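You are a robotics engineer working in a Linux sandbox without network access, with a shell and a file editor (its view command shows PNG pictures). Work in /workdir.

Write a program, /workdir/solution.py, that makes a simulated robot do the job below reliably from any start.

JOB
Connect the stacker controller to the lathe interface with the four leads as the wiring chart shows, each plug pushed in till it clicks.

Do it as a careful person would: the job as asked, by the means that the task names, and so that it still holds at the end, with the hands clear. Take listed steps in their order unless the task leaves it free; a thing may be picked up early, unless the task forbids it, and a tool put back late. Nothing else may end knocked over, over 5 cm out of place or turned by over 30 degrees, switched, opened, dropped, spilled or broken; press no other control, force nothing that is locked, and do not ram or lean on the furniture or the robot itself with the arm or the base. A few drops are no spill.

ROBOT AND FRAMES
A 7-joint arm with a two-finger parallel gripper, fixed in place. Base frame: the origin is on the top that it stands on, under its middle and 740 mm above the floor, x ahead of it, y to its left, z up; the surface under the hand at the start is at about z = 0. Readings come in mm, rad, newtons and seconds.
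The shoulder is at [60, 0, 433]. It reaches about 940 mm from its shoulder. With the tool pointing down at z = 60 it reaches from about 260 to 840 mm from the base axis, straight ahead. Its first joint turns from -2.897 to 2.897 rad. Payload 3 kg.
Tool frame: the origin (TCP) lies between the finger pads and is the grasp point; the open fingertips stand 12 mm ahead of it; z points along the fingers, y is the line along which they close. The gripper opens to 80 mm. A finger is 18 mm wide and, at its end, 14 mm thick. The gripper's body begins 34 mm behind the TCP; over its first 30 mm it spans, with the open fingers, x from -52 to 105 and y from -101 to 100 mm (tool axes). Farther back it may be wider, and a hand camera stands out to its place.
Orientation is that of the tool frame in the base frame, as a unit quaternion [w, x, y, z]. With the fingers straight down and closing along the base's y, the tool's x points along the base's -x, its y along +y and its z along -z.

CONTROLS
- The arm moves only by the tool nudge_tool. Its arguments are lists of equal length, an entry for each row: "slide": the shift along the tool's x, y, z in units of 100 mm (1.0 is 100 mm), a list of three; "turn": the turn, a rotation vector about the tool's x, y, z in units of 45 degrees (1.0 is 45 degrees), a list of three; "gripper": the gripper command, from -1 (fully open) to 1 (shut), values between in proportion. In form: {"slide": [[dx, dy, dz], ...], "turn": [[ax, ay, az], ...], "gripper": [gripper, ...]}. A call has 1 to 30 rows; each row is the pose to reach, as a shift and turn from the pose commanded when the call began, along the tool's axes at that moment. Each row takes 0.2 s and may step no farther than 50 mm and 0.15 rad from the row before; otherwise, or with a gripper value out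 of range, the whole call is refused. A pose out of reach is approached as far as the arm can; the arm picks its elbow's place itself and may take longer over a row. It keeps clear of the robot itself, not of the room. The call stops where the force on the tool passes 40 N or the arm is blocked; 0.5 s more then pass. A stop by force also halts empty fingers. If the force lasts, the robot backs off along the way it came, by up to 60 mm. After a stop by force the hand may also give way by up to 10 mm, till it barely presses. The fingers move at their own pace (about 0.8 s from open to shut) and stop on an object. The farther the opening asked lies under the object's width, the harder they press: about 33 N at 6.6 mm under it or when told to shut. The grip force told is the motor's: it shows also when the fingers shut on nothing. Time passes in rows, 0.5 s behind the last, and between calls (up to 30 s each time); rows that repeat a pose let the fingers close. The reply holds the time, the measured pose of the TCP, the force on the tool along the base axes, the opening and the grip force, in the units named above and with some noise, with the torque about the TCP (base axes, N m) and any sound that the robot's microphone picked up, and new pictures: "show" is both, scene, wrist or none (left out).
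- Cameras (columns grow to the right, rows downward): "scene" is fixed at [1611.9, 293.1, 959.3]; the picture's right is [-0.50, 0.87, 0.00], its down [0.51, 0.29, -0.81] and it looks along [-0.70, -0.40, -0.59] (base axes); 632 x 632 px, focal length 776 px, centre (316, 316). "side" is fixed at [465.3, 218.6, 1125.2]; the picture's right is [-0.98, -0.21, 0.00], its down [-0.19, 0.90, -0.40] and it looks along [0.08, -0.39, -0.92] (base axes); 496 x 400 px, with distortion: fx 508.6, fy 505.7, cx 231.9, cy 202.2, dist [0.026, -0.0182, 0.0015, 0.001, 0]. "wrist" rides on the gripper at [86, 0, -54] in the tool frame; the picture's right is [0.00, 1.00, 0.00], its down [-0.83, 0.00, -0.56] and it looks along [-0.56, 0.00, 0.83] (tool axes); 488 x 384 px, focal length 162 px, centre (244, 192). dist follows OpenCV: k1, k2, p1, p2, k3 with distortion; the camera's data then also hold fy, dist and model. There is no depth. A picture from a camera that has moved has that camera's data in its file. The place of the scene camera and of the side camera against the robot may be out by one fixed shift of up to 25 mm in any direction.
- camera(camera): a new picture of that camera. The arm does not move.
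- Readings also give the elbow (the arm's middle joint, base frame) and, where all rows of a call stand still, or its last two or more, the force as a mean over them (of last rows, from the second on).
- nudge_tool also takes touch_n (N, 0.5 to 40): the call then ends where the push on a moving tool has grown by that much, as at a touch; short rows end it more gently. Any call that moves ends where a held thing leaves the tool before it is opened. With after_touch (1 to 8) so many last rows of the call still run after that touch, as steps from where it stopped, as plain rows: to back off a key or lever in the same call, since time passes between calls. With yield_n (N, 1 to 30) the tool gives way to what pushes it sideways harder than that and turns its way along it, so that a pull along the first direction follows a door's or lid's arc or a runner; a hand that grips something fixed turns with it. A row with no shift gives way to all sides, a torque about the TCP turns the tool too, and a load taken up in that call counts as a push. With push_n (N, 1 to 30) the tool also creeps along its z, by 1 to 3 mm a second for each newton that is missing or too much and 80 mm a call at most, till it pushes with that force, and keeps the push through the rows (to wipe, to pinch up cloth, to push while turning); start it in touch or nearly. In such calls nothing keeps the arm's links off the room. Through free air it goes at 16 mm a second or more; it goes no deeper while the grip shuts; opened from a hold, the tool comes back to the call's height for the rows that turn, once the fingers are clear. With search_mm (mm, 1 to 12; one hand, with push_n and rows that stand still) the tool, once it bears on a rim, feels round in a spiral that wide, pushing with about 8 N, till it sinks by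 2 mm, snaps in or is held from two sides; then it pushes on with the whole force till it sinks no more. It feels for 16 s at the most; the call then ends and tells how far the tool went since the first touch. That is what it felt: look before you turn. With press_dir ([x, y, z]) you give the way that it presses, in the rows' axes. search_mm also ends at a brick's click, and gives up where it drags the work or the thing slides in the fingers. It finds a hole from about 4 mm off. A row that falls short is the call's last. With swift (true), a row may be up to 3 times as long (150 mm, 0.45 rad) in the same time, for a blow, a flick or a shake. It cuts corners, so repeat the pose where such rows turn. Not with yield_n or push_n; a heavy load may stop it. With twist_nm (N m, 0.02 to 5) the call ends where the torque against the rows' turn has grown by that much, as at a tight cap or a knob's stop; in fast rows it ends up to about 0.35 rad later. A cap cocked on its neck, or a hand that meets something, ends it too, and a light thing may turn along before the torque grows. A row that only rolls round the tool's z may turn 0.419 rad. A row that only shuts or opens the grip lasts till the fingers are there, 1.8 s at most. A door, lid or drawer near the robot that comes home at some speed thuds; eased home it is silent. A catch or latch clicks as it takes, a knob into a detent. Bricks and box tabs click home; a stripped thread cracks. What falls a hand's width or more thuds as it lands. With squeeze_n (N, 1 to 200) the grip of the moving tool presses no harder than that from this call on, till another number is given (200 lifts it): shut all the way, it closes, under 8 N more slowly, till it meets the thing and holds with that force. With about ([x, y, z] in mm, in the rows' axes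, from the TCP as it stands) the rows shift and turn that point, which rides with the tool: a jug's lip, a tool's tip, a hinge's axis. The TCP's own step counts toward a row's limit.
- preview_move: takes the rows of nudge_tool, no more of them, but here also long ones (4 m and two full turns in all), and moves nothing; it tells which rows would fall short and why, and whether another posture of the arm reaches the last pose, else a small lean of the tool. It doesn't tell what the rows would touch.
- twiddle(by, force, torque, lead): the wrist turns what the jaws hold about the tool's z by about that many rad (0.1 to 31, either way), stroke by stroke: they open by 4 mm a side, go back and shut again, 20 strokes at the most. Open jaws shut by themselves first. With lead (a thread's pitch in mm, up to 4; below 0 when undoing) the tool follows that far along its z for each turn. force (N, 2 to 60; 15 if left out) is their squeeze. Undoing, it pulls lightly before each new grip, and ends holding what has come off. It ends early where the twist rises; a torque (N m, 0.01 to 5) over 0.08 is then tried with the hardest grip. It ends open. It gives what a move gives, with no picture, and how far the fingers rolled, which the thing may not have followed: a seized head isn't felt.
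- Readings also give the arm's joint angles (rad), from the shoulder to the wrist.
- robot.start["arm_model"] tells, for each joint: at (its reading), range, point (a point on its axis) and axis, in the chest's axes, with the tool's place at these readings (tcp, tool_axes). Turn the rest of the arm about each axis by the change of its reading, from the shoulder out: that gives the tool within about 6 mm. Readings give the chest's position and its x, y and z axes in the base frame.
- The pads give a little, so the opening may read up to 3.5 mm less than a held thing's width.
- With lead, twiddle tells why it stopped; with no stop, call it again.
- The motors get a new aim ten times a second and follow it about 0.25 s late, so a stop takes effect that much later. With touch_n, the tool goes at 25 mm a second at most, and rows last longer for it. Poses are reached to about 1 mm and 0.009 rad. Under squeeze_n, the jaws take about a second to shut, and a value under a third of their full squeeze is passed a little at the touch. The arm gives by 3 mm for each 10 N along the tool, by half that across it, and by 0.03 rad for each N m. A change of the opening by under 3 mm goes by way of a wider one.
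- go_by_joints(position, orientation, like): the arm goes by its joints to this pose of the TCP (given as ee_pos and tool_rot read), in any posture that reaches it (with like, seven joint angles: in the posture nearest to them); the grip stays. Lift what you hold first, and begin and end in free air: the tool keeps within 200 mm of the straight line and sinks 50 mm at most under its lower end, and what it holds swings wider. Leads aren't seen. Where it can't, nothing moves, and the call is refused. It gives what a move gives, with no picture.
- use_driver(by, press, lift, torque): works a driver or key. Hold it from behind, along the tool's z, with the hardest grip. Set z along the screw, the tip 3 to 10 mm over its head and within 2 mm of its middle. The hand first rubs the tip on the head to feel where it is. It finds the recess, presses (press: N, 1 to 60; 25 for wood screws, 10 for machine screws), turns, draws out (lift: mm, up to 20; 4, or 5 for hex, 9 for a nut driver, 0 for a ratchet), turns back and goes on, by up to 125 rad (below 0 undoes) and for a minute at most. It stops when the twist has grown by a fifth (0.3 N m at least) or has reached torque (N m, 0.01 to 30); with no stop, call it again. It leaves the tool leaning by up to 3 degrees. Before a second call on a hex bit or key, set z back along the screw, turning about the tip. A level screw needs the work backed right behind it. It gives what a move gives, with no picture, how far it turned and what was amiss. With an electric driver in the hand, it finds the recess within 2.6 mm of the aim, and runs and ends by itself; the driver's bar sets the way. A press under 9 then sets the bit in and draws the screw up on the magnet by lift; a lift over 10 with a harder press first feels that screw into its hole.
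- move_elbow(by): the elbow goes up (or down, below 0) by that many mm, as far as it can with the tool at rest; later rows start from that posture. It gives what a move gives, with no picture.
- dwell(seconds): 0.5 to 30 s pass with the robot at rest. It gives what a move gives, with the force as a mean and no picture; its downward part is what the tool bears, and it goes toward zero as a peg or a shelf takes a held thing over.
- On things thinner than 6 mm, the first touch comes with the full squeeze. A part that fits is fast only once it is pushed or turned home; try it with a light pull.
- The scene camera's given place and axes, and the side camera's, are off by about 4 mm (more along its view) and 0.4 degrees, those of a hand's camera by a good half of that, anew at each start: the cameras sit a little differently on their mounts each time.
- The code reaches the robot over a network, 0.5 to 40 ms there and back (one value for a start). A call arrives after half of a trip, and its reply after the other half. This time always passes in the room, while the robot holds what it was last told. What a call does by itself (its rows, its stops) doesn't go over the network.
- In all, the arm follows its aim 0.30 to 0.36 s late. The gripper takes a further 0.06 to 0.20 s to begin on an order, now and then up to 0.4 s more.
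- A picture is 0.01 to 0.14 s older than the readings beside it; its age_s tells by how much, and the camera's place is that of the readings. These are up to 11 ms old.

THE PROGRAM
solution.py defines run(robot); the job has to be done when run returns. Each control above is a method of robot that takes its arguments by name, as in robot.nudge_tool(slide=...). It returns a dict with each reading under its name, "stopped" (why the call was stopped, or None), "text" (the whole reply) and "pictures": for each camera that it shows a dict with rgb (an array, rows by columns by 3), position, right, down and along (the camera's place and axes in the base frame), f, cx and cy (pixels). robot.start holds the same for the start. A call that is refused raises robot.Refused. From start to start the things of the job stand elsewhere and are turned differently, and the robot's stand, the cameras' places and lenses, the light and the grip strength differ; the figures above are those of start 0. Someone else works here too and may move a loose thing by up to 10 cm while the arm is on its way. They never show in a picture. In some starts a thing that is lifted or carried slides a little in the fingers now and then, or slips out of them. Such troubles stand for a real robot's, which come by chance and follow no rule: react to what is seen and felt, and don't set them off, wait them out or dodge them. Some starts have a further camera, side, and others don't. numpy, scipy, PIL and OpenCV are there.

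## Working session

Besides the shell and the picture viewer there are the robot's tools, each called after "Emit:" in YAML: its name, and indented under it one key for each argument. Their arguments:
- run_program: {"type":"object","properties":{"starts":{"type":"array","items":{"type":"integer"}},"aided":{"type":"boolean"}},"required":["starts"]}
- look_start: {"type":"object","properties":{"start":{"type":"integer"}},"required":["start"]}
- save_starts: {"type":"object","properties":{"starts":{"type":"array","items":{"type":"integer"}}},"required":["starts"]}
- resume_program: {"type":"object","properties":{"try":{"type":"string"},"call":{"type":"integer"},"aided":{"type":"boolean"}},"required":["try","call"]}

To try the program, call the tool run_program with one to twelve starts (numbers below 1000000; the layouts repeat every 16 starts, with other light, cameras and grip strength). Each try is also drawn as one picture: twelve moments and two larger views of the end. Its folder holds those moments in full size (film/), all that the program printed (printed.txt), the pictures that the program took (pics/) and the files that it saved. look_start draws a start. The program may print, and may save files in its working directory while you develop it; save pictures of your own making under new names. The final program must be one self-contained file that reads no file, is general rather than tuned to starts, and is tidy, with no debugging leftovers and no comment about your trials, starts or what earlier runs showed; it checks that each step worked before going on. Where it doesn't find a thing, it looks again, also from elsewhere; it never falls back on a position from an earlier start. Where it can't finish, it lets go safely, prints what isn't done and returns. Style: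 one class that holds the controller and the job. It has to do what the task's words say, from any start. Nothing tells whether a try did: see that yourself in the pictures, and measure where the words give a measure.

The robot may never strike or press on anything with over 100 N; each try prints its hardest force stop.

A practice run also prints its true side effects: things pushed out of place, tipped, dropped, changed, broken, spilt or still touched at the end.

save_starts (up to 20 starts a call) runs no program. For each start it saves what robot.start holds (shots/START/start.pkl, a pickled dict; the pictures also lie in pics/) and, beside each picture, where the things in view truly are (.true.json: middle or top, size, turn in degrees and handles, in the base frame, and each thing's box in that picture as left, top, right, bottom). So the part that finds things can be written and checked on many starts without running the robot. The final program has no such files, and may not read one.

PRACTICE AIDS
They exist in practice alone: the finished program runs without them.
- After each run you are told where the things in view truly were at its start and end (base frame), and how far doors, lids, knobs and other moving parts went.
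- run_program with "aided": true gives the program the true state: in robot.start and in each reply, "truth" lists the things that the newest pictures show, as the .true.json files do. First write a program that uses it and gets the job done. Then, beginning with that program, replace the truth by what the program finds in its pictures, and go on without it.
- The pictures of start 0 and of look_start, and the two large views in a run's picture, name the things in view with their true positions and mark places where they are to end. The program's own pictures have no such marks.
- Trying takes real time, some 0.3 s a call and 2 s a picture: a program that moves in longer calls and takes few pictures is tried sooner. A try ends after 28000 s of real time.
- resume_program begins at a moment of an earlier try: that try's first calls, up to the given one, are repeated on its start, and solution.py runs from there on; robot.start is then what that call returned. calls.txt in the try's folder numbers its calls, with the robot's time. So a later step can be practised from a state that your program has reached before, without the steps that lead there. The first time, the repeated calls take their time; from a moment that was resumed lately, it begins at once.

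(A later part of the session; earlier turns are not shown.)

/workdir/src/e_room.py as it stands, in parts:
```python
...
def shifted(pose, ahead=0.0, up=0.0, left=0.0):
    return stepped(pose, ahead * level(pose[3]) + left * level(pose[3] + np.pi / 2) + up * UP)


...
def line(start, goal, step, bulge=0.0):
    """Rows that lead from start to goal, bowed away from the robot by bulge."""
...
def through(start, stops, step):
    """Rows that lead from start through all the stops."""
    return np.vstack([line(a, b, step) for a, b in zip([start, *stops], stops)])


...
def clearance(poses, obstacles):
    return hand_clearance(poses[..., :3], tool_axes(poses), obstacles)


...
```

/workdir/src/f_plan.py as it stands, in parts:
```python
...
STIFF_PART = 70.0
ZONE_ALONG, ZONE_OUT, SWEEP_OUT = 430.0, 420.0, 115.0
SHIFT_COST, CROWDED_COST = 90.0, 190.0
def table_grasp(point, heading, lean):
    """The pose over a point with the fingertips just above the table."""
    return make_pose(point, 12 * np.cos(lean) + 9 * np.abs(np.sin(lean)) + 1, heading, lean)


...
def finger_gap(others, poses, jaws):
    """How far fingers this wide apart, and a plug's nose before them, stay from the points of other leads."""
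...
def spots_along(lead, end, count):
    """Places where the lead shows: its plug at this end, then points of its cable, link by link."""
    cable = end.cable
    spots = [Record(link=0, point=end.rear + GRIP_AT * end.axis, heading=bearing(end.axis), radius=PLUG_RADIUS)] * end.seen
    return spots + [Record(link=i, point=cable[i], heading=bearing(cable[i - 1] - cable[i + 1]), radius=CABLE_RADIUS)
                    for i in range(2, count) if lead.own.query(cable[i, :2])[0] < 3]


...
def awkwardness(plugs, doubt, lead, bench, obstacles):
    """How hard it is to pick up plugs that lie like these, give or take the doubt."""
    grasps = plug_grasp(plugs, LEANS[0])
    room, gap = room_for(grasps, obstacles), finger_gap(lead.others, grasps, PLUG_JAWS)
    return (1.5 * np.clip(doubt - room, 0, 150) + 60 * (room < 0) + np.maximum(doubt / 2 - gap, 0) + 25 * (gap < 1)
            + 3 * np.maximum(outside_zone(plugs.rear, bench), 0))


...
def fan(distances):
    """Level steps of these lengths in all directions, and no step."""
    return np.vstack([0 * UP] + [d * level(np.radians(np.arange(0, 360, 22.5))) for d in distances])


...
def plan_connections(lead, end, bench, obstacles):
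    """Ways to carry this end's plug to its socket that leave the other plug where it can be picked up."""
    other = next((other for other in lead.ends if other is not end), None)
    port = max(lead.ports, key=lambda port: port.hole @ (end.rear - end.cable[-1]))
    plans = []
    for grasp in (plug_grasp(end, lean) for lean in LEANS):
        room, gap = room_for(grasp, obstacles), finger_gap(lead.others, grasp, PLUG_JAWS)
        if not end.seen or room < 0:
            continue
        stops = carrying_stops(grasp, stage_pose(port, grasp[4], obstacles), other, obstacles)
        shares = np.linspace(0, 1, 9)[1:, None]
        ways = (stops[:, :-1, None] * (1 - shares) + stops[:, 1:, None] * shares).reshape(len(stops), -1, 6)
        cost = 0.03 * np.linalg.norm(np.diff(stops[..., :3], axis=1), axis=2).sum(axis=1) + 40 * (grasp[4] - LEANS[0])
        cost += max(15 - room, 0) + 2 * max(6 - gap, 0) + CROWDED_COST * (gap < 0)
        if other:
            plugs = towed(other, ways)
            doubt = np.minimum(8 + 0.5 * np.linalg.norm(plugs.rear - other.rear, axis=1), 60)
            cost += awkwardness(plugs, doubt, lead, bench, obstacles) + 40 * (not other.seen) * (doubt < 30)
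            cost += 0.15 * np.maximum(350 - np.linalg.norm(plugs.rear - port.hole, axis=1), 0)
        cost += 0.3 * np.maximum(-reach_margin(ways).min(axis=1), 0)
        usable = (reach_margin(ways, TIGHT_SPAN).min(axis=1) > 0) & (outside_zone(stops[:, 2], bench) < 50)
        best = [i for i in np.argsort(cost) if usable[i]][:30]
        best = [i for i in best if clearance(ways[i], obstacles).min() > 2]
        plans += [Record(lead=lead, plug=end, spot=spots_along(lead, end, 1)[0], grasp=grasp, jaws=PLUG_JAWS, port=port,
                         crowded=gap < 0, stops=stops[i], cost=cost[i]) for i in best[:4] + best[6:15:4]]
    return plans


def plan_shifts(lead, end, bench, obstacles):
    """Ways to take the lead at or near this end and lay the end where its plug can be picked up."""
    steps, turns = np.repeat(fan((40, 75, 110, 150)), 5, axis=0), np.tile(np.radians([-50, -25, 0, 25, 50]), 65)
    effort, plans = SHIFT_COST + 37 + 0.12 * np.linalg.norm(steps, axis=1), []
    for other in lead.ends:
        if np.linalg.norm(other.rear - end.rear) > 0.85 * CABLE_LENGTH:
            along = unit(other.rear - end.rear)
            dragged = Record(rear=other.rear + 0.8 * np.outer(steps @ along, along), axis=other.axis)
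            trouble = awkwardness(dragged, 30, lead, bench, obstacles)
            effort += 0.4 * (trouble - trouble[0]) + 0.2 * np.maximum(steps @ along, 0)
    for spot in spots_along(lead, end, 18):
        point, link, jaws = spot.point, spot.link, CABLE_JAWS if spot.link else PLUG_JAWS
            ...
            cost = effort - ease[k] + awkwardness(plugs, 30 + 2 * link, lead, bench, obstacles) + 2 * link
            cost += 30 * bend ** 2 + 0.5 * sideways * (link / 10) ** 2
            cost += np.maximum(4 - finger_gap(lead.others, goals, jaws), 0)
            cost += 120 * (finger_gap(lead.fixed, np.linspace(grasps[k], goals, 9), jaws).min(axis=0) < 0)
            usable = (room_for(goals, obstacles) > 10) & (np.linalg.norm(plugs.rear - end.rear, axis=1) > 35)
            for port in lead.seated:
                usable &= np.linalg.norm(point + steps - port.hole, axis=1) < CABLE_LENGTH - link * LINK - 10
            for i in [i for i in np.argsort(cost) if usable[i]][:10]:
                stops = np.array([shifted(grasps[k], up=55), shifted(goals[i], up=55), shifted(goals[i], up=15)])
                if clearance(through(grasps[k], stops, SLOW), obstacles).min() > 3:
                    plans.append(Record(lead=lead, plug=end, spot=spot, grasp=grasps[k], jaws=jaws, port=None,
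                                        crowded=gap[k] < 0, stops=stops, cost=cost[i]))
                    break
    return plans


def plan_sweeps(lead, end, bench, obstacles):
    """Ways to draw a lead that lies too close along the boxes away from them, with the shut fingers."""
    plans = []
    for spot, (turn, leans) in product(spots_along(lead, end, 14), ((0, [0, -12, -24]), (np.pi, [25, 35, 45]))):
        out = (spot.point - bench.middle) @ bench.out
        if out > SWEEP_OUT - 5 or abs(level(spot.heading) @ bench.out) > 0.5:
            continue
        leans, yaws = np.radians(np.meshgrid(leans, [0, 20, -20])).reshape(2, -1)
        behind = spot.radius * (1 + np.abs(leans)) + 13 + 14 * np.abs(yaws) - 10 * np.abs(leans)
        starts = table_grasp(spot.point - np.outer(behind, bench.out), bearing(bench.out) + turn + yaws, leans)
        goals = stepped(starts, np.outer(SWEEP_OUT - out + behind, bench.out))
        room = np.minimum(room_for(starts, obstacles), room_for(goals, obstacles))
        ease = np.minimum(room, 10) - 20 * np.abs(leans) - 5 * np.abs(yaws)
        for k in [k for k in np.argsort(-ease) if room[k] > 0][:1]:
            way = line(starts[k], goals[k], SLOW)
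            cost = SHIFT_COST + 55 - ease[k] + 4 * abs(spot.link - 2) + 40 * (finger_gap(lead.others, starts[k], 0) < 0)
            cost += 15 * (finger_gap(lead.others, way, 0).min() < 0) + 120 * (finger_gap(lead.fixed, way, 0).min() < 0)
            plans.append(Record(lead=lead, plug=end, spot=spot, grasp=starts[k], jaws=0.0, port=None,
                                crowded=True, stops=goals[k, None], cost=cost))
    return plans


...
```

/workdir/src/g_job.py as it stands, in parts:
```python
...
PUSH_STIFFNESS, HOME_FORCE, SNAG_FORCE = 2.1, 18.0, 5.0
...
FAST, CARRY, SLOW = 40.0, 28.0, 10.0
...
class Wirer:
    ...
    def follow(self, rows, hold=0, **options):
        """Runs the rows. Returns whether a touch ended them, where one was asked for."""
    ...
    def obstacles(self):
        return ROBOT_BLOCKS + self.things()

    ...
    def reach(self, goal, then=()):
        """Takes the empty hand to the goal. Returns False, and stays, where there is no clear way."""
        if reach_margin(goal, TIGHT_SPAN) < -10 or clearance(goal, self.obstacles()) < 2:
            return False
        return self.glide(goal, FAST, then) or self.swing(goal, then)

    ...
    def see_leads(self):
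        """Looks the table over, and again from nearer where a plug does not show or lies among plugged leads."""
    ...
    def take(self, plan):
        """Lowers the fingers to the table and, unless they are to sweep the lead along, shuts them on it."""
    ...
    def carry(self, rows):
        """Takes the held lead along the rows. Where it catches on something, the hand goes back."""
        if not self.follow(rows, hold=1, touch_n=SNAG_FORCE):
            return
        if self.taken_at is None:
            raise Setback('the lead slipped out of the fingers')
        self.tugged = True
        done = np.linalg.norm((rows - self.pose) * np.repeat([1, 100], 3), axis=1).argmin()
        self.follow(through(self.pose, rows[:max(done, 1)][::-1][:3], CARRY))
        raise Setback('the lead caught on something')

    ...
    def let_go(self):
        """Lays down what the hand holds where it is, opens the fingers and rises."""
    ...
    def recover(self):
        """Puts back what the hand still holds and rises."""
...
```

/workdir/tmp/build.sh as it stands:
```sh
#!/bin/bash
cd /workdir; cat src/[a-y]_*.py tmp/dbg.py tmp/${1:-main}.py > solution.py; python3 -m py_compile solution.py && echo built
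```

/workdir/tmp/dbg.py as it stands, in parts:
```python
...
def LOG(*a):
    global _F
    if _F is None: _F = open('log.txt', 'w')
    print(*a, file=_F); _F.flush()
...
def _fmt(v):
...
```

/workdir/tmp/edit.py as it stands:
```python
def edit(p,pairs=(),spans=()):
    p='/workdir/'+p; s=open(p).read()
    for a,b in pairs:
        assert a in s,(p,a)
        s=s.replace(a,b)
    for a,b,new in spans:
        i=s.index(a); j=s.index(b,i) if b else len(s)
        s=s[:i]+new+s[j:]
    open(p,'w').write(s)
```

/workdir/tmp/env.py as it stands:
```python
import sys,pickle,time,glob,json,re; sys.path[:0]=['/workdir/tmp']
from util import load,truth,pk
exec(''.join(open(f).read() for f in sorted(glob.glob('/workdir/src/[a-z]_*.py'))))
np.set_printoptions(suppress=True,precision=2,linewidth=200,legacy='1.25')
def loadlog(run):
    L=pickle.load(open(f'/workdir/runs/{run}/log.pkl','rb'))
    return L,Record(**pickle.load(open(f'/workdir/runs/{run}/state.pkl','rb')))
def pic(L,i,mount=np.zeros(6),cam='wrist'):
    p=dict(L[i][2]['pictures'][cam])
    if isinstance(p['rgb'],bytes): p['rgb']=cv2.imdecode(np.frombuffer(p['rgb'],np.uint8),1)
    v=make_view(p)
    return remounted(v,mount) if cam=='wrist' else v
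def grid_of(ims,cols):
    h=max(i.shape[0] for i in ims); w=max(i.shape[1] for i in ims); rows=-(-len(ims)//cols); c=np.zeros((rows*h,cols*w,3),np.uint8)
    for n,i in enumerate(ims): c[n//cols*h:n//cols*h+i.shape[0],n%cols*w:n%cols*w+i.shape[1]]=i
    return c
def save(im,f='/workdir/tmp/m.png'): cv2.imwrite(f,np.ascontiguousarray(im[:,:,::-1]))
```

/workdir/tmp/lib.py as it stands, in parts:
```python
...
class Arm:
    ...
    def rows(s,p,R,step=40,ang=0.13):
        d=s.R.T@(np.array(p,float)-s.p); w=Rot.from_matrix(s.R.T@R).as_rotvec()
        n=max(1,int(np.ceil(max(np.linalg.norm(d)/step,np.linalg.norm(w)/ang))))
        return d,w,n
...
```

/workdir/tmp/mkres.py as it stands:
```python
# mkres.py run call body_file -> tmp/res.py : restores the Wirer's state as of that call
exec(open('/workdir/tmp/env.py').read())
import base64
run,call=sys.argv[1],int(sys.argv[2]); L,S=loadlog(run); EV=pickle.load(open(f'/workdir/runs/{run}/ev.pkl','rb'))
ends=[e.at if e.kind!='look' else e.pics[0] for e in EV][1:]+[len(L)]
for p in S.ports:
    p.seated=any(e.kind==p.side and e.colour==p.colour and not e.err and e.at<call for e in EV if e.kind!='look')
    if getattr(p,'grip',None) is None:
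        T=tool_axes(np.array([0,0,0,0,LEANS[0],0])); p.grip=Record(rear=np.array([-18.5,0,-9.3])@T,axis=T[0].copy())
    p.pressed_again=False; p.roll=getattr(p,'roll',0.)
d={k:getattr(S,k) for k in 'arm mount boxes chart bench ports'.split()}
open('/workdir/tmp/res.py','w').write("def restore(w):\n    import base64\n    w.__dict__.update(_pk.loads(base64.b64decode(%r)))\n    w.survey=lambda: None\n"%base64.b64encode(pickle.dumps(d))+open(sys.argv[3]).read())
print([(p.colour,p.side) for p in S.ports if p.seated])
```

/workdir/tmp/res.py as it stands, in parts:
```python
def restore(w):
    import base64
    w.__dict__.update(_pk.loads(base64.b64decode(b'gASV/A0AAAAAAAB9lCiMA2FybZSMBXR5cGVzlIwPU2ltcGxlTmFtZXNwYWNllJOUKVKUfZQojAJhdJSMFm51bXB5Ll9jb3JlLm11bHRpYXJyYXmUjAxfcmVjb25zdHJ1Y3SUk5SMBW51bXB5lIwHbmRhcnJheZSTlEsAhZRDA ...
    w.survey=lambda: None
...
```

View /workdir/tmp/m.png

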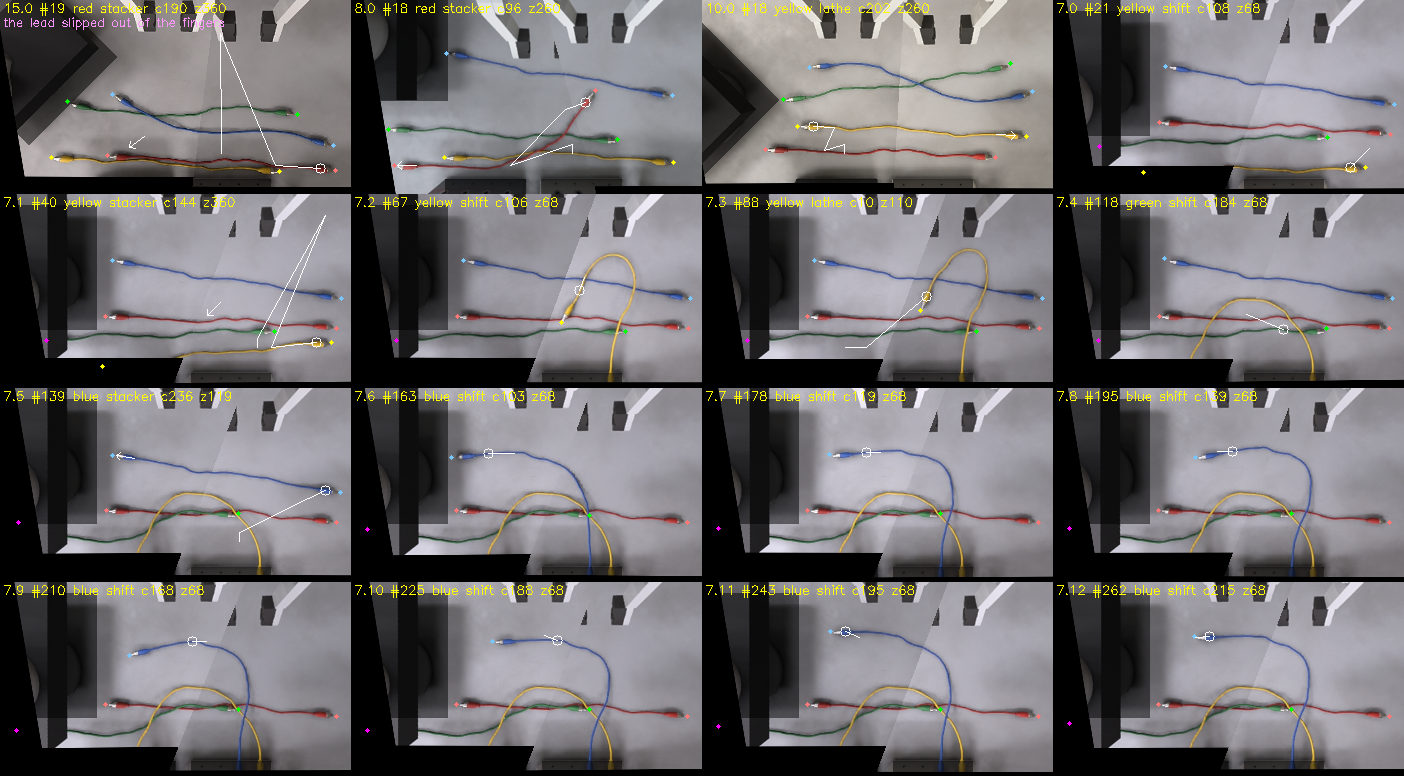

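```bash
cd /workdir && grep -v camera runs/019_start10/log.txt | cut -c1-200 | head -90; cat tmp/body.py
```

```text
> see_leads
   #1 nudge 10  t 38.7 [556.2, -403.1, 215.8] F [-1.1, 0.2, 0.2] w 22.4 j [-1.   0.7  0.5  1.7 -0.9  1.1 -0.8]  
   #3 nudge 10  t 41.4 [371.7, -198.8, 216.8] F [0.9, -0.5, 0.2] w 22.4 j [-1.1  0.   0.6  2.7 -0.7  0.8 -0.6]  
= see_leads [{colour=red seated=[] ends=[{rear=[ 432.7 -621.7    7. ] axis=<-52.5,0.0> seen=True}, {rear=[  78.4 -246.     7. ] axis=<135.0,0.0> seen=True}]}, {colour=yellow seated=[] ends=[{rear=[ 53
   #5 nudge 12  t 46.5 [112.9, -295.7, 53.0] F [-0.8, 0.1, -0.7] w 22.4 j [-1.3  0.6  0.2  2.6 -1.7  0.9  0.1]  
@ PLAN 1 red sweep cost 154 [ 110.  -299.3   15.8  205.1   45.     0. ] top 16
> take
   #7 nudge 4  t 48.0 [107.5, -304.3, 33.5] F [-0.5, 0.1, 0.8] w 0.4 j [-1.3  0.7  0.1  2.6 -1.7  0.9  0.1]  
   #8 nudge 2  t 49.1 [107.1, -302.0, 33.3] F [-0.6, 0.3, 0.0] w 0.4 j [-1.3  0.7  0.1  2.6 -1.7  0.9  0.1]  
   #9 nudge 7 {'touch_n': 3} t 51.1 [106.6, -300.3, 15.8] F [0.8, 0.8, 0.4] w 0.4 j [-1.3  0.7  0.1  2.5 -1.7  0.9  0.2]  
   #10 nudge 3 {'touch_n': 5.0} t 52.6 [115.1, -293.3, 15.8] F [0.4, 0.3, -0.2] w 0.4 j [-1.3  0.7  0.1  2.5 -1.7  0.9  0.2]  stopped in row 1: the force on the tool changed by as much as was aske
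   #11 nudge 1  t 53.4 [125.0, -281.5, 16.9] F [-0.5, -1.3, 1.1] w 0.4 j [-1.2  0.7  0.2  2.6 -1.7  0.9  0.2]  
! plan the lead caught on something
> recover
   #12 nudge 3  t 54.9 [125.1, -281.5, 17.2] F [-0.6, 0.8, 1.6] w 9.9 j [-1.2  0.7  0.2  2.6 -1.7  0.9  0.2]  
   #13 nudge 5  t 56.5 [125.4, -281.5, 56.3] F [0.5, 0.2, 0.5] w 9.9 j [-1.2  0.6  0.2  2.6 -1.6  0.9  0.1]  
> see_leads
   #14 nudge 12  t 59.5 [373.0, -195.7, 214.9] F [0.4, -0.3, 0.3] w 22.0 j [-1.   0.   0.6  2.7 -0.7  0.8 -0.6]  
   #16 nudge 10  t 62.2 [557.9, -401.3, 214.9] F [0.0, 0.5, 0.2] w 22.0 j [-1.   0.7  0.5  1.7 -0.9  1.1 -0.8]  
= see_leads [{colour=red seated=[] ends=[{rear=[ 435.5 -624.5    7. ] axis=<-52.5,0.0> seen=True}, {rear=[  83.  -237.6    7. ] axis=<150.0,0.0> seen=True}]}, {colour=yellow seated=[] ends=[{rear=[ 53
   #18 nudge 16  t 68.1 [123.1, -284.5, 56.7] F [0.3, -0.5, -0.3] w 22.0 j [-1.3  0.5  0.1  2.7 -2.1  0.7  0.1]  
@ PLAN 3 red sweep cost 150 [ 122.6 -281.7   16.   225.1   35.     0. ] top 16
> take
   #20 nudge 4  t 69.6 [119.8, -284.1, 32.6] F [0.5, -0.1, 0.1] w 0.0 j [-1.3  0.6  0.1  2.7 -2.1  0.7  0.2]  
   #21 nudge 7 {'touch_n': 3} t 71.6 [119.9, -285.6, 16.6] F [0.6, 0.8, 0.7] w 0.0 j [-1.3  0.7  0.1  2.6 -2.1  0.7  0.2]  
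   #22 nudge 3 {'touch_n': 5.0} t 73.7 [136.3, -265.5, 16.4] F [-0.5, -0.9, 0.1] w 0.0 j [-1.3  0.7  0.1  2.6 -2.1  0.8  0.2]  stopped in row 3: the force on the tool changed by as much as was aske
   #23 nudge 1  t 74.5 [130.2, -274.3, 16.0] F [0.1, -0.1, 0.2] w 0.0 j [-1.3  0.7  0.1  2.6 -2.1  0.8  0.2]  
! plan the lead caught on something
> recover
   #24 nudge 3  t 76.2 [130.2, -274.2, 15.9] F [0.1, 0.9, -0.6] w 8.0 j [-1.3  0.7  0.1  2.6 -2.1  0.8  0.2]  
   #25 nudge 5  t 77.8 [130.9, -274.4, 55.7] F [1.1, 0.5, -0.6] w 8.0 j [-1.3  0.5  0.1  2.7 -2.1  0.7  0.1]  
> see_leads
   #26 nudge 12  t 80.8 [374.2, -192.7, 214.0] F [0.5, 1.0, 0.0] w 21.5 j [-0.9  0.   0.5  2.7 -0.7  0.8 -0.6]  
   #28 nudge 10  t 83.5 [556.9, -402.0, 215.4] F [-0.7, 0.3, 0.4] w 21.5 j [-0.9  0.7  0.4  1.7 -0.9  1.1 -0.8]  
= see_leads [{colour=red seated=[] ends=[{rear=[ 429.9 -618.9    7. ] axis=<-52.5,0.0> seen=True}, {rear=[  91.5 -226.3    7. ] axis=<150.0,0.0> seen=True}]}, {colour=yellow seated=[] ends=[{rear=[ 19
   #30 nudge 17  t 89.7 [357.4, -365.5, 151.4] F [0.5, -0.7, 0.5] w 21.5 j [-1.2  0.4  0.3  2.5 -0.3  0.3  0.2]  
   #31 nudge 17  t 93.8 [182.0, -334.7, 55.3] F [-0.7, -0.6, -0.6] w 21.5 j [-0.3  0.8 -0.5  2.7  0.3 -0.3  1.4]  
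@ PLAN 5 red sweep cost 155 [ 181.9 -331.8   15.6   45.1  -24.     0. ] top 16
> take
   #33 nudge 4  t 95.2 [180.6, -331.8, 33.3] F [0.0, -0.2, 0.3] w 0.0 j [-0.4  0.9 -0.5  2.7  0.2 -0.3  1.5]  
   #34 nudge 2  t 96.3 [179.8, -333.1, 33.1] F [-0.7, -0.7, 0.2] w 0.0 j [-0.4  0.9 -0.5  2.7  0.2 -0.3  1.5]  
   #35 nudge 7 {'touch_n': 3} t 98.8 [180.9, -332.8, 14.8] F [0.2, -0.1, 0.9] w 0.0 j [-0.4  0.9 -0.4  2.7  0.2 -0.4  1.5]  stopped in row 7: the force on the tool changed by as much as was aske
   #36 nudge 2  t 99.8 [180.8, -332.4, 16.0] F [-0.3, 0.0, 0.8] w 0.0 j [-0.4  0.9 -0.4  2.7  0.2 -0.4  1.5]  
   #37 nudge 2 {'touch_n': 5.0} t 101.5 [196.5, -317.4, 16.0] F [0.7, 0.5, 0.0] w 0.0 j [-0.3  0.9 -0.4  2.7  0.2 -0.3  1.5]  
   #38 nudge 1 {'touch_n': 3} t 102.4 [196.3, -317.3, 16.8] F [-0.5, -0.5, 0.2] w 0.0 j [-0.3  0.9 -0.4  2.7  0.2 -0.3  1.5]  
   #39 nudge 3  t 103.8 [196.4, -317.3, 16.8] F [-0.2, -0.1, -0.9] w 8.1 j [-0.3  0.9 -0.4  2.7  0.2 -0.3  1.5]  
   #40 nudge 5  t 105.5 [196.4, -316.4, 56.4] F [0.4, -0.5, 0.1] w 8.1 j [-0.2  0.8 -0.5  2.8  0.2 -0.3  1.5]  
> see_leads
   #41 nudge 17  t 109.5 [285.2, -257.6, 154.9] F [-0.4, 1.2, -0.4] w 22.2 j [-1.4  0.2  0.4  2.8 -0.4  0.2  0.2]  
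   #42 nudge 17  t 113.6 [375.2, -194.8, 215.0] F [0.0, -0.2, -0.7] w 22.2 j [-1.1  0.1  0.7  2.7 -0.7  0.8 -0.6]  
   #44 nudge 10  t 116.2 [557.7, -400.3, 214.8] F [0.0, -0.9, 0.6] w 22.2 j [-1.1  0.7  0.6  1.7 -1.   1.2 -0.8]  
= see_leads [{colour=red seated=[] ends=[{rear=[ 428.4 -617.5    7. ] axis=<-52.5,0.0> seen=True}, {rear=[  92.9 -227.7    7. ] axis=<150.0,0.0> seen=True}]}, {colour=yellow seated=[] ends=[{rear=[ 19
def main(w):
    restore(w)
    for colour, want, links in TESTS:
        obs = w.obstacles(); lead = [l for l in w.see_leads() if l.colour == colour][0]
        plans = [p for e in lead.ends for p in plan_sweeps(lead, e, w.bench, obs) if p.spot.link in links and (p.grasp[4] > 0.1) == (want > 0)]
        for p in sorted(plans, key=lambda p: p.cost):
            p.grasp[:] = table_grasp(p.grasp[:3], p.grasp[3], np.radians(want)); p.stops[0] = table_grasp(p.stops[0, :3], p.stops[0, 3], np.radians(want))
            above = shifted(p.grasp, up=40)
            if clearance(p.grasp, obs) > 3 and w.reach(above, then=through(above, [p.grasp, *p.stops], FAST)):
                try: w.carry_out(p)
                except Setback as e: print(e); w.recover()
                break
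    w.see_leads()
TESTS = [('red', 45, (3, 4, 5)), ('red', 35, (2, 3, 4)), ('red', -24, range(6, 14))]
```

```bash
cd /workdir && cat > tmp/body.py <<'E'
def main(w):
    restore(w)
    for colour, want, links in TESTS:
        obs = w.obstacles(); lead = [l for l in w.see_leads() if l.colour == colour][0]
        plans = [p for e in lead.ends for p in plan_sweeps(lead, e, w.bench, obs) if p.spot.link in links and (p.grasp[4] > 0.1) == (want > 0)]
        for p in sorted(plans, key=lambda p: p.cost):
            p.grasp[:] = table_grasp(p.grasp[:3], p.grasp[3], np.radians(want)); p.stops[0] = table_grasp(p.stops[0, :3], p.stops[0, 3], np.radians(want))
            above = shifted(p.grasp, up=40)
            if clearance(p.grasp, obs) > 3 and w.reach(above, then=through(above, [p.grasp, *p.stops], FAST)):
                try:
                    LOG('SWEEP', want, _fmt(p.grasp)); w.take(p)
                    goal = p.stops[-1].copy(); goal[2] = w.pose[2]
                    for r in line(w.pose, goal, 5):
                        w.follow(r[None], hold=2, touch_n=15)
                    w.let_go()
                except Setback as e: print(e); w.recover()
                break
    w.see_leads()
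TESTS = [('red', 45, (3, 4, 5)), ('red', 35, (8,9,10,11,12,13))]
E
python3 tmp/mkres.py 018_start10 16 tmp/body.py && tmp/build.sh res
```

```text
[]
built
```

Emit:
resume_program:
  try: "018_start10"
  call: 16

```text
start 10: the program ran to its end; ended at 102 s after 46 calls; force stops 1, the hardest at 40 N; side effects: none; picture: runs/020_start10/film.png
truly, at the start (base frame, mm): yellow lead middle [362.0, -455.0, 3.0]; yellow plug middle [554.0, -665.0, 7.0], turned -137.0 degrees; yellow plug middle [170.0, -244.0, 7.0], turned -136.0 degrees; blue lead middle [473.0, -378.0, 5.0]; blue plug middle [644.0, -597.0, 7.0], turned 58.0 degrees; blue plug middle [313.0, -149.0, 7.0], turned -130.0 degrees; red lead middle [255.0, -435.0, 3.0]; red plug middle [450.0, -642.0, 7.0], turned -136.0 degrees; red plug middle [61.0, -227.0, 7.0], turned -136.0 degrees; green lead middle [425.0, -331.0, 3.0]; green plug middle [655.0, -499.0, 7.0], turned -122.0 degrees; green plug middle [197.0, -161.0, 7.0], turned -125.0 degrees
truly, at the end (base frame, mm): yellow lead middle [366.0, -451.0, 3.0]; yellow plug middle [554.0, -664.0, 7.0], turned -136.0 degrees; yellow plug middle [199.0, -221.0, 7.0], turned -148.0 degrees; blue lead middle [473.0, -378.0, 5.0]; blue plug middle [644.0, -597.0, 7.0], turned 58.0 degrees; blue plug middle [313.0, -149.0, 7.0], turned -130.0 degrees; red lead middle [273.0, -413.0, 3.0]; red plug middle [446.0, -638.0, 7.0], turned -138.0 degrees; red plug middle [77.0, -209.0, 7.0], turned -125.0 degrees; green lead middle [425.0, -331.0, 3.0]; green plug middle [655.0, -499.0, 7.0], turned -122.0 degrees; green plug middle [197.0, -161.0, 7.0], turned -125.0 degrees
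real 43 calls 46
```

```bash
cd /workdir && grep -v camera runs/020_start10/log.txt | cut -c1-200 | sed 's/j \[.*\]//' | head -60
```

```text
> see_leads
   #1 nudge 10  t 38.7 [556.6, -403.5, 216.0] F [-0.1, -0.6, -0.5] w 22.4   
   #3 nudge 10  t 41.4 [371.8, -197.7, 215.4] F [0.2, -0.3, 0.5] w 22.4   
= see_leads [{colour=red seated=[] ends=[{rear=[ 435.5 -624.5    7. ] axis=<-52.5,0.0> seen=True}, {rear=[  78.4 -246.     7. ] axis=<135.0,0.0> seen=True}]}, {colour=yellow seated=[] ends=[{rear=[ 18
   #5 nudge 12  t 46.6 [112.8, -294.6, 53.2] F [0.2, -1.0, 0.6] w 22.4   
SWEEP 45 [ 110.  -299.3   15.8  205.1   45.     0. ]
> take
   #7 nudge 4  t 48.1 [107.3, -305.1, 33.7] F [0.1, -0.2, -0.2] w 0.2   
   #8 nudge 2  t 49.1 [106.9, -302.1, 33.6] F [0.0, -0.2, 0.8] w 0.2   
   #9 nudge 2  t 50.1 [105.9, -303.3, 32.4] F [-0.8, -0.4, -0.1] w 0.2   
   #10 nudge 7 {'touch_n': 3} t 52.2 [105.7, -301.2, 15.7] F [0.0, -0.9, -0.1] w 0.2   
   #11 nudge 3 {'touch_n': 15} t 53.4 [108.5, -298.4, 15.6] F [-0.1, 0.1, -0.6] w 0.2   
   #12 nudge 3 {'touch_n': 15} t 54.7 [112.5, -294.8, 16.6] F [-0.3, -0.2, -0.1] w 0.2   
   #13 nudge 3 {'touch_n': 15} t 56.0 [116.2, -291.8, 16.4] F [-1.4, -2.1, 4.1] w 0.2   
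   #14 nudge 3 {'touch_n': 15} t 57.1 [118.9, -288.5, 17.1] F [0.1, 1.4, 0.5] w 0.2   stopped in row 3: the force on the tool changed by as much as was aske
   #15 nudge 3 {'touch_n': 15} t 58.3 [122.2, -285.4, 16.9] F [-1.0, -1.3, 3.3] w 0.2   
   #16 nudge 3 {'touch_n': 15} t 59.6 [125.8, -282.9, 17.2] F [0.2, -0.6, 0.5] w 0.2   stopped in row 3: the force on the tool changed by as much as was aske
   #17 nudge 3 {'touch_n': 15} t 60.9 [129.8, -279.5, 16.9] F [-1.5, -0.1, 4.7] w 0.2   
   #18 nudge 3 {'touch_n': 15} t 62.0 [131.6, -277.4, 16.8] F [0.4, 0.5, -0.1] w 0.2   stopped in row 3: the force on the tool changed by as much as was aske
   #19 nudge 3 {'touch_n': 15} t 63.3 [135.6, -272.6, 17.0] F [-0.8, -1.8, 6.0] w 0.2   
   #20 nudge 3 {'touch_n': 15} t 64.3 [137.4, -270.2, 16.9] F [0.1, -0.2, 0.9] w 0.2   stopped in row 2: the force on the tool passed its limit at 40 N (the 
   #21 nudge 3 {'touch_n': 15} t 65.5 [141.6, -267.9, 18.1] F [-0.6, -0.2, 2.6] w 0.2   stopped in row 3: the force on the tool changed by as much as was aske
   #22 nudge 1 {'touch_n': 3} t 66.5 [141.5, -268.0, 18.0] F [0.4, -0.3, 1.2] w 0.2   stopped in row 1: the force on the tool changed by as much as was aske
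   #23 nudge 3  t 68.0 [141.5, -268.0, 18.0] F [1.1, 0.3, -0.5] w 10.2   
   #24 nudge 5  t 69.6 [141.1, -268.2, 58.1] F [-0.6, -0.4, 0.5] w 10.2   
> see_leads
   #25 nudge 11  t 72.5 [374.4, -195.4, 214.3] F [-0.3, 1.1, 0.6] w 21.9   
   #27 nudge 10  t 75.2 [560.9, -401.5, 215.6] F [-0.1, 0.1, -0.9] w 21.9   
= see_leads [{colour=red seated=[] ends=[{rear=[ 429.9 -618.9    7. ] axis=<-52.5,0.0> seen=True}, {rear=[  95.7 -222.1    7. ] axis=<150.0,0.0> seen=True}]}, {colour=yellow seated=[] ends=[{rear=[ 53
   #29 nudge 14  t 80.7 [197.8, -345.3, 54.6] F [0.5, -0.4, -0.7] w 21.9   
SWEEP 35 [ 197.6 -344.5   16.   225.1   35.     0. ]
> take
   #31 nudge 4  t 82.2 [192.7, -346.0, 33.3] F [-0.5, 0.4, 0.0] w 0.0   
   #32 nudge 2  t 83.3 [194.7, -346.8, 32.2] F [-0.7, -0.4, -0.7] w 0.0   
   #33 nudge 2  t 84.3 [193.5, -346.9, 33.3] F [-0.3, -0.1, 0.2] w 0.0   
   #34 nudge 7 {'touch_n': 3} t 86.3 [193.9, -346.9, 16.5] F [0.0, 0.8, 0.1] w 0.0   
   #35 nudge 3 {'touch_n': 15} t 87.6 [197.1, -343.2, 16.7] F [0.6, -0.1, -0.3] w 0.0   
   #36 nudge 3 {'touch_n': 15} t 88.8 [200.7, -341.0, 16.1] F [-1.5, 0.0, 2.2] w 0.0   
   #37 nudge 3 {'touch_n': 15} t 90.1 [204.6, -337.4, 16.6] F [-0.4, 0.3, 0.8] w 0.0   
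   #38 nudge 3 {'touch_n': 15} t 91.3 [207.4, -334.8, 16.6] F [-0.3, -0.6, 1.4] w 0.0   
   #39 nudge 3 {'touch_n': 15} t 92.6 [209.6, -331.0, 16.5] F [-0.2, -0.9, 0.1] w 0.0   
   #40 nudge 1 {'touch_n': 3} t 93.4 [209.7, -331.1, 17.5] F [-0.6, 1.2, 0.5] w 0.0   
   #41 nudge 3  t 94.9 [209.7, -331.1, 17.5] F [0.5, -0.6, -0.2] w 8.3   
   #42 nudge 5  t 96.5 [210.6, -331.6, 57.3] F [0.0, 0.7, 0.0] w 8.3   
> see_leads
   #43 nudge 11  t 99.3 [372.8, -195.2, 215.8] F [0.6, -0.2, 0.4] w 22.1   
   #45 nudge 10  t 102.3 [559.7, -407.3, 215.2] F [0.2, 0.0, -0.1] w 22.1   
= see_leads [{colour=red seated=[] ends=[{rear=[ 428.4 -617.5    7. ] axis=<-52.5,0.0> seen=True}, {rear=[  97.1 -224.2    7. ] axis=<142.5,0.0> seen=True}]}, {colour=yellow seated=[] ends=[{rear=[ 53
```

```bash
cd /workdir && cat > tmp/e1.py <<'E'
exec(open('/workdir/tmp/edit.py').read())
edit('src/f_plan.py', pairs=[
("430.0, 420.0, 115.0","430.0, 420.0, 130.0"),
("""    steps, turns = np.repeat(fan((40, 75, 110, 150)), 5, axis=0), np.tile(np.radians([-50, -25, 0, 25, 50]), 65)
""","""    steps = np.repeat(fan((40, 75, 110, 150, 200, 260)), 5, axis=0)
    turns = np.resize(np.radians([-50, -25, 0, 25, 50]), len(steps))
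"""),
("shifted(grasps[k], up=55), shifted(goals[i], up=55)","shifted(grasps[k], up=65), shifted(goals[i], up=65)"),
("(np.pi, [25, 35, 45])","(np.pi, [25, 34])"),
("if out > SWEEP_OUT - 5 or","if out > SWEEP_OUT - 20 or"),
])
edit('src/g_job.py', pairs=[
("""        if not self.follow(rows, hold=1, touch_n=SNAG_FORCE):
            return
""","""        way = np.vstack([self.pose, rows])
        if not self.follow(rows, hold=1, touch_n=SNAG_FORCE):
            return
"""),
("""        done = np.linalg.norm((rows - self.pose) * np.repeat([1, 100], 3), axis=1).argmin()
        self.follow(through(self.pose, rows[:max(done, 1)][::-1][:3], CARRY))
""","""        done = np.linalg.norm((way - self.pose) * np.repeat([1, 100], 3), axis=1).argmin()
        self.follow(through(self.pose, way[:max(done, 1)][::-1][:3], CARRY))
"""),
])
E
python3 tmp/e1.py; for s in 15 8 10; do echo == $s; python3 tmp/why.py 018_start$s 0 4; done; python3 tmp/why.py 018_start7 4 4;  python3 tmp/why.py 018_start15 12 4
```

```text
== 15
red [((-147, 64), 180, True, 27, [-37, 144, -2, -37, 176, -2]), ((369, 32), -8, True, 27, [19, -7, 39, 14, 3, 39])]
    C 149 (388, 29) lean 35 -> (167, 444) roll 0 440 None
    C 170 (388, 29) lean 35 -> (320, 414) roll 0 440 None
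    C 182 (388, 29) lean 35 -> (52, 320) roll 0 440 None
    C 187 (388, 29) lean 35 -> (108, 406) roll 0 360 None
yellow [((-303, 57), 180, True, 27, [4, 55, 58, -9, 77, 58]), ((213, 29), -8, True, 27, [-42, 55, -2, -47, 55, -2])]
    S 137 (-322, 57) lean 0 -> (-184, 115) roll 0 78 [-1.1  0.6  0.3  2.7 -2.4  0.2  0.8]
    W 176 (-204, 37) lean -24 -> (-203, 130) roll 0 16 None
    W 180 (-184, 37) lean -24 -> (-183, 130) roll 0 16 None
    W 183 (-164, 38) lean -24 -> (-164, 130) roll 0 16 None
green [((261, 187), -8, True, 27, [86, 103, 22, 86, 103, 22]), ((-260, 198), 165, True, 27, [-32, 27, 58, -26, 56, 58])]
    C 267 (280, 185) lean 25 -> (173, 468) roll 0 440 [ 0.7  1.   0.   1.8  0.3 -0.1 -3.4]
    C 269 (280, 185) lean 25 -> (432, 399) roll 0 260 [ 0.3  1.1  0.3  1.6 -1.3  0.2 -2.1]
    C 270 (280, 185) lean 25 -> (214, 346) roll 0 440 [ 0.7  1.   0.   1.8  0.3 -0.1 -3.4]
    C 271 (280, 185) lean 25 -> (270, 403) roll 0 440 [ 0.7  1.   0.   1.8  0.3 -0.1 -3.4]
blue [((363, 110), -15, True, 27, [47, 16, 36, 40, 25, 36]), ((-140, 204), 150, True, 27, [36, 108, -2, 52, 142, -2])]
    C 233 (382, 106) lean 25 -> (323, 417) roll 0 260 [ 0.4  1.3  0.3  1.1 -0.7  0.4 -2.7]
    C 234 (382, 106) lean 25 -> (257, 429) roll 0 360 [ 0.4  1.3  0.3  1.1 -0.7  0.4 -2.7]
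    C 238 (382, 106) lean 25 -> (164, 446) roll 0 440 [ 0.6  1.3  0.   1.2 -0.1  0.3 -3. ]
    C 238 (382, 106) lean 25 -> (257, 349) roll 0 360 [ 0.4  1.3  0.3  1.1 -0.7  0.4 -2.7]
== 8
red [((136, 198), 53, True, 27, [96, 0, 36, 71, 0, 36]), ((-326, 36), -180, True, 27, [10, 104, 58, -9, 117, 58])]
    C 93 (148, 213) lean 25 -> (-64, 36) roll 0 260 [-0.6  0.7  0.3  2.2  1.1  0.2  0.8]
    C 94 (148, 213) lean 25 -> (-112, 108) roll 0 260 [-0.6  0.7  0.3  2.2  1.1  0.2  0.8]
    C 94 (148, 213) lean 25 -> (-38, 138) roll 0 260 [-0.6  0.7  0.3  2.2  1.1  0.2  0.8]
    C 96 (148, 213) lean 25 -> (-49, 192) roll 0 260 [-0.6  0.7  0.3  2.2  1.1  0.2  0.8]
yellow [((332, 53), -7, True, 27, [1, 42, 58, -2, 42, 58]), ((-186, 60), -180, True, 27, [-41, 131, -2, -41, 155, -2])]
    S 127 (293, 57) lean 0 -> (308, 94) roll 0 78 [-0.7  1.1  0.3  1.4 -0.4  0.7 -3.3]
    S 127 (293, 57) lean 0 -> (308, 94) roll 0 78 [-0.7  1.1  0.3  1.4 -0.4  0.7 -0.1]
    W 139 (293, 41) lean 0 -> (293, 130) roll 0 13 [-0.7  1.1  0.3  1.4 -0.4  0.7  1.3]
    W 144 (293, 45) lean 25 -> (293, 130) roll 0 16 [-0.6  1.1  0.3  1.5 -1.1  0.7 -1.2]
green [((174, 110), 0, True, 27, [9, 13, 16, 9, 13, 16]), ((-344, 138), -180, True, 27, [-20, 34, 58, -20, 46, 58])]
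    C 238 (193, 110) lean 25 -> (416, 397) roll 0 260 None
    C 245 (193, 110) lean 35 -> (416, 397) roll 0 260 [-0.9  1.   0.3  2.2 -0.4 -0.5 -3.5]
    C 250 (193, 110) lean 25 -> (410, 229) roll 0 260 None
    C 250 (193, 110) lean 25 -> (345, 326) roll 0 260 None
blue [((328, 241), -7, True, 27, [148, 92, 58, 148, 92, 58]), ((-182, 341), 173, True, 27, [-11, 26, 58, 2, 55, 58])]
    C 241 (347, 238) lean 25 -> (349, 104) roll 0 180 [-0.5  1.1  0.3  1.6 -1.2  0.1 -2.2]
    C 242 (347, 238) lean 25 -> (349, 104) roll 0 119 [-0.5  1.1  0.3  1.6 -1.2  0.1 -2.2]
    C 246 (347, 238) lean 25 -> (387, 151) roll 0 260 [-0.5  1.1  0.3  1.6 -1.2  0.1 -2.2]
    C 247 (347, 238) lean 25 -> (418, 197) roll 0 260 [-0.5  1.1  0.3  1.6 -1.2  0.1 -2.2]
== 10
red [((250, 66), -7, True, 27, [-31, 68, 31, -30, 76, 31]), ((-270, 82), -180, True, 27, [-15, 79, 58, -19, 109, 58])]
    S 128 (-289, 82) lean 0 -> (-236, 135) roll 0 78 [-2.2  0.6  0.3  2.7 -2.3  0.2  1.1]
    W 150 (-230, 67) lean 0 -> (-230, 130) roll 0 13 [-1.2  0.6  0.   2.5  2.2 -0.  -1.1]
    W 154 (-210, 67) lean 0 -> (-210, 130) roll 0 13 [-1.1  0.6  0.   2.5  2.  -0.  -0.8]
    W 157 (210, 52) lean -12 -> (210, 130) roll 0 15 [-1.   1.   0.   1.5 -0.4  0.6  1.6]
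yellow [((338, 124), -7, True, 27, [40, -1, 58, 35, 9, 58]), ((-180, 146), -180, True, 27, [45, 124, 35, 45, 158, 35])]
    C 202 (-199, 146) lean 25 -> (-166, 79) roll 0 260 [-1.6  0.6  0.3  2.7 -0.8  0.5  0.3]
    C 203 (-199, 146) lean 25 -> (-166, 208) roll 0 260 [-1.6  0.6  0.3  2.7 -0.8  0.5  0.3]
    C 207 (-199, 146) lean 25 -> (-139, 284) roll 0 260 [-1.6  0.6  0.3  2.7 -0.8  0.5  0.3]
    C 208 (-199, 146) lean 25 -> (-189, 193) roll 0 260 [-1.6  0.6  0.3  2.7 -0.8  0.5  0.3]
green [((294, 304), 15, True, 27, [195, 45, 55, 191, 53, 55]), ((-220, 229), -172, True, 27, [-1, 80, 48, 11, 114, 48])]
    C 246 (313, 309) lean 25 -> (278, 158) roll 0 119 [-1.   1.2  0.3  1.3 -0.6  0.2 -3. ]
    C 248 (-239, 226) lean 35 -> (-188, 140) roll 0 119 [-1.3  0.6  0.3  2.7 -0.6  0.6  0.3]
    C 248 (-239, 226) lean 35 -> (-132, 120) roll 0 119 [-1.3  0.6  0.3  2.7 -0.6  0.6  0.3]
    C 249 (313, 309) lean 25 -> (303, 350) roll 0 260 [-1.   1.2  0.3  1.3 -0.6  0.2 -3. ]
blue [((-146, 319), -172, True, 27, [89, 148, 41, 102, 184, 41]), ((354, 226), 15, True, 27, [142, -9, 58, 133, 1, 58])]
    C 234 (-165, 316) lean 25 -> (-194, 156) roll 0 110 [-1.   0.6  0.3  2.6 -0.4  0.5  0.4]
    C 236 (-165, 316) lean 25 -> (-135, 145) roll 0 110 [-1.   0.6  0.3  2.6 -0.4  0.5  0.4]
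    C 237 (-165, 316) lean 25 -> (-194, 156) roll 0 180 [-0.5  0.5  0.   2.6  0.1  0.4 -0. ]
    C 238 (-165, 316) lean 25 -> (-135, 145) roll 0 180 [-1.   0.6  0.3  2.6 -0.4  0.5  0.4]
red [((370, 132), -8, True, 27, [69, 77, 49, 61, 85, 49]), ((-151, 158), 180, True, 27, [0, 58, 21, 7, 89, 21])]
    C 238 (-170, 158) lean 35 -> (-99, 117) roll 0 119 [-0.9  0.6  0.3  2.8 -0.9  0.6  0.4]
    C 238 (-170, 158) lean 35 -> (-47, 86) roll 0 119 [-0.9  0.6  0.3  2.8 -0.9  0.6  0.4]
    C 241 (-170, 158) lean 35 -> (-99, 117) roll 0 180 [ 0.1  0.5 -0.3  2.8  0.1  0.4 -0.3]
    C 241 (-170, 158) lean 35 -> (-47, 86) roll 0 180 [-0.9  0.6  0.3  2.8 -0.9  0.6  0.4]
green [((194, 115), 7, True, 27, [0, 25, -2, -6, 25, -2]), ((-322, 95), -177, False, 27, [-49, 8, 58, -50, 20, 58])]
    W 173 (-24, 85) lean 0 -> (-25, 130) roll 0 13 [-0.5  0.6  0.   2.7 -0.  -0.1  1.4]
    W 174 (-124, 90) lean -12 -> (-124, 130) roll 0 15 [ 0.6  0.8 -0.6  2.7  2.3  0.3 -0.7]
    W 176 (-5, 97) lean 25 -> (-5, 130) roll 0 16 [-0.8  0.6  0.3  2.5 -1.9  0.6 -0.2]
    W 176 (-124, 91) lean 25 -> (-124, 130) roll 0 16 [-1.   0.5  0.3  2.8 -2.3  0.6 -0. ]
blue [((380, 216), -8, True, 27, [127, 76, 49, 115, 84, 49]), ((-137, 303), 165, True, 27, [11, 56, 58, 28, 86, 58])]
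    C 237 (398, 213) lean 25 -> (302, 125) roll 0 119 [-0.4  1.1  0.3  1.5 -1.1  0.2 -2.3]
    C 237 (398, 213) lean 25 -> (243, 135) roll 0 119 [-0.4  1.1  0.3  1.5 -1.1  0.2 -2.3]
    C 239 (398, 213) lean 25 -> (302, 125) roll 0 180 [-0.4  1.1  0.3  1.5 -1.1  0.2 -2.3]
    C 240 (398, 213) lean 25 -> (243, 135) roll 0 180 [-0.4  1.1  0.3  1.5 -1.1  0.2 -2.3]
yellow [((-303, 57), 180, True, 27, [4, 55, 58, -9, 77, 58]), ((213, 27), 0, True, 27, [-40, 28, 58, -42, 28, 58])]
    S 172 (-322, 57) lean 0 -> (-375, 4) roll 0 78 [-1.1  0.6  0.3  2.7 -2.4  0.2  0.8]
```

```bash
cd /workdir && cat > tmp/e1.py <<'E'
exec(open('/workdir/tmp/edit.py').read())
edit('src/f_plan.py', pairs=[
("""    plans = []
    for spot, (turn, leans) in product(spots_along(lead, end, 14), ((0, [0, -12, -24]), (np.pi, [25, 34]))):
""","""    gain, plans = SWEEP_OUT - (end.rear - bench.middle) @ bench.out, []
    trouble = awkwardness(Record(rear=end.rear + gain * bench.out, axis=end.axis), 0, lead, bench, obstacles)
    for spot, (turn, leans) in product(spots_along(lead, end, 14), ((0, [0, -12, -24]), (np.pi, [25, 34]))):
"""),
("if out > SWEEP_OUT - 20 or","if min(gain, SWEEP_OUT - out) < 25 or"),
("""            cost = SHIFT_COST + 55 - ease[k] + 4 * abs(spot.link - 2) + 40 * (finger_gap(lead.others, starts[k], 0) < 0)
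""","""            cost = SHIFT_COST + 55 + trouble - ease[k] + 4 * abs(spot.link - 2)
            cost += 40 * (finger_gap(lead.others, starts[k], 0) < 0)
"""),
])
E
python3 tmp/e1.py; python3 tmp/why.py 018_start7 4 4 | grep -A4 green;  python3 tmp/why.py 018_start10 0 4 | head -5; tmp/build.sh main
```

```text
green [((194, 115), 7, True, 27, [0, 25, -2, -6, 25, -2]), ((-322, 95), -177, False, 27, [-49, 8, 58, -50, 20, 58])]
    S 195 (134, 121) lean 0 -> (65, 150) roll 0 78 [-0.7  0.7  0.3  2.2 -0.8  0.3  0.5]
    S 197 (134, 121) lean 0 -> (65, 150) roll 0 78 [-0.7  0.7  0.3  2.2 -0.8  0.3 -2.7]
    S 199 (114, 123) lean 0 -> (45, 151) roll 0 78 [-0.7  0.7  0.3  2.3 -0.9  0.2  0.4]
    S 199 (114, 123) lean 0 -> (45, 151) roll 0 78 [-0.7  0.7  0.3  2.3 -0.9  0.2 -2.7]
red [((250, 66), -7, True, 27, [-31, 68, 31, -30, 76, 31]), ((-270, 82), -180, True, 27, [-15, 79, 58, -19, 109, 58])]
    S 128 (-289, 82) lean 0 -> (-236, 135) roll 0 78 [-2.2  0.6  0.3  2.7 -2.3  0.2  1.1]
    W 184 (210, 52) lean -12 -> (210, 130) roll 0 15 [-1.   1.   0.   1.5 -0.4  0.6  1.6]
    W 189 (190, 52) lean -12 -> (190, 130) roll 0 15 [-1.1  1.   0.   1.6 -0.4  0.5  1.6]
    W 193 (170, 52) lean -12 -> (170, 130) roll 0 15 [-1.1  0.9  0.   1.7 -0.4  0.5  1.7]
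built
```

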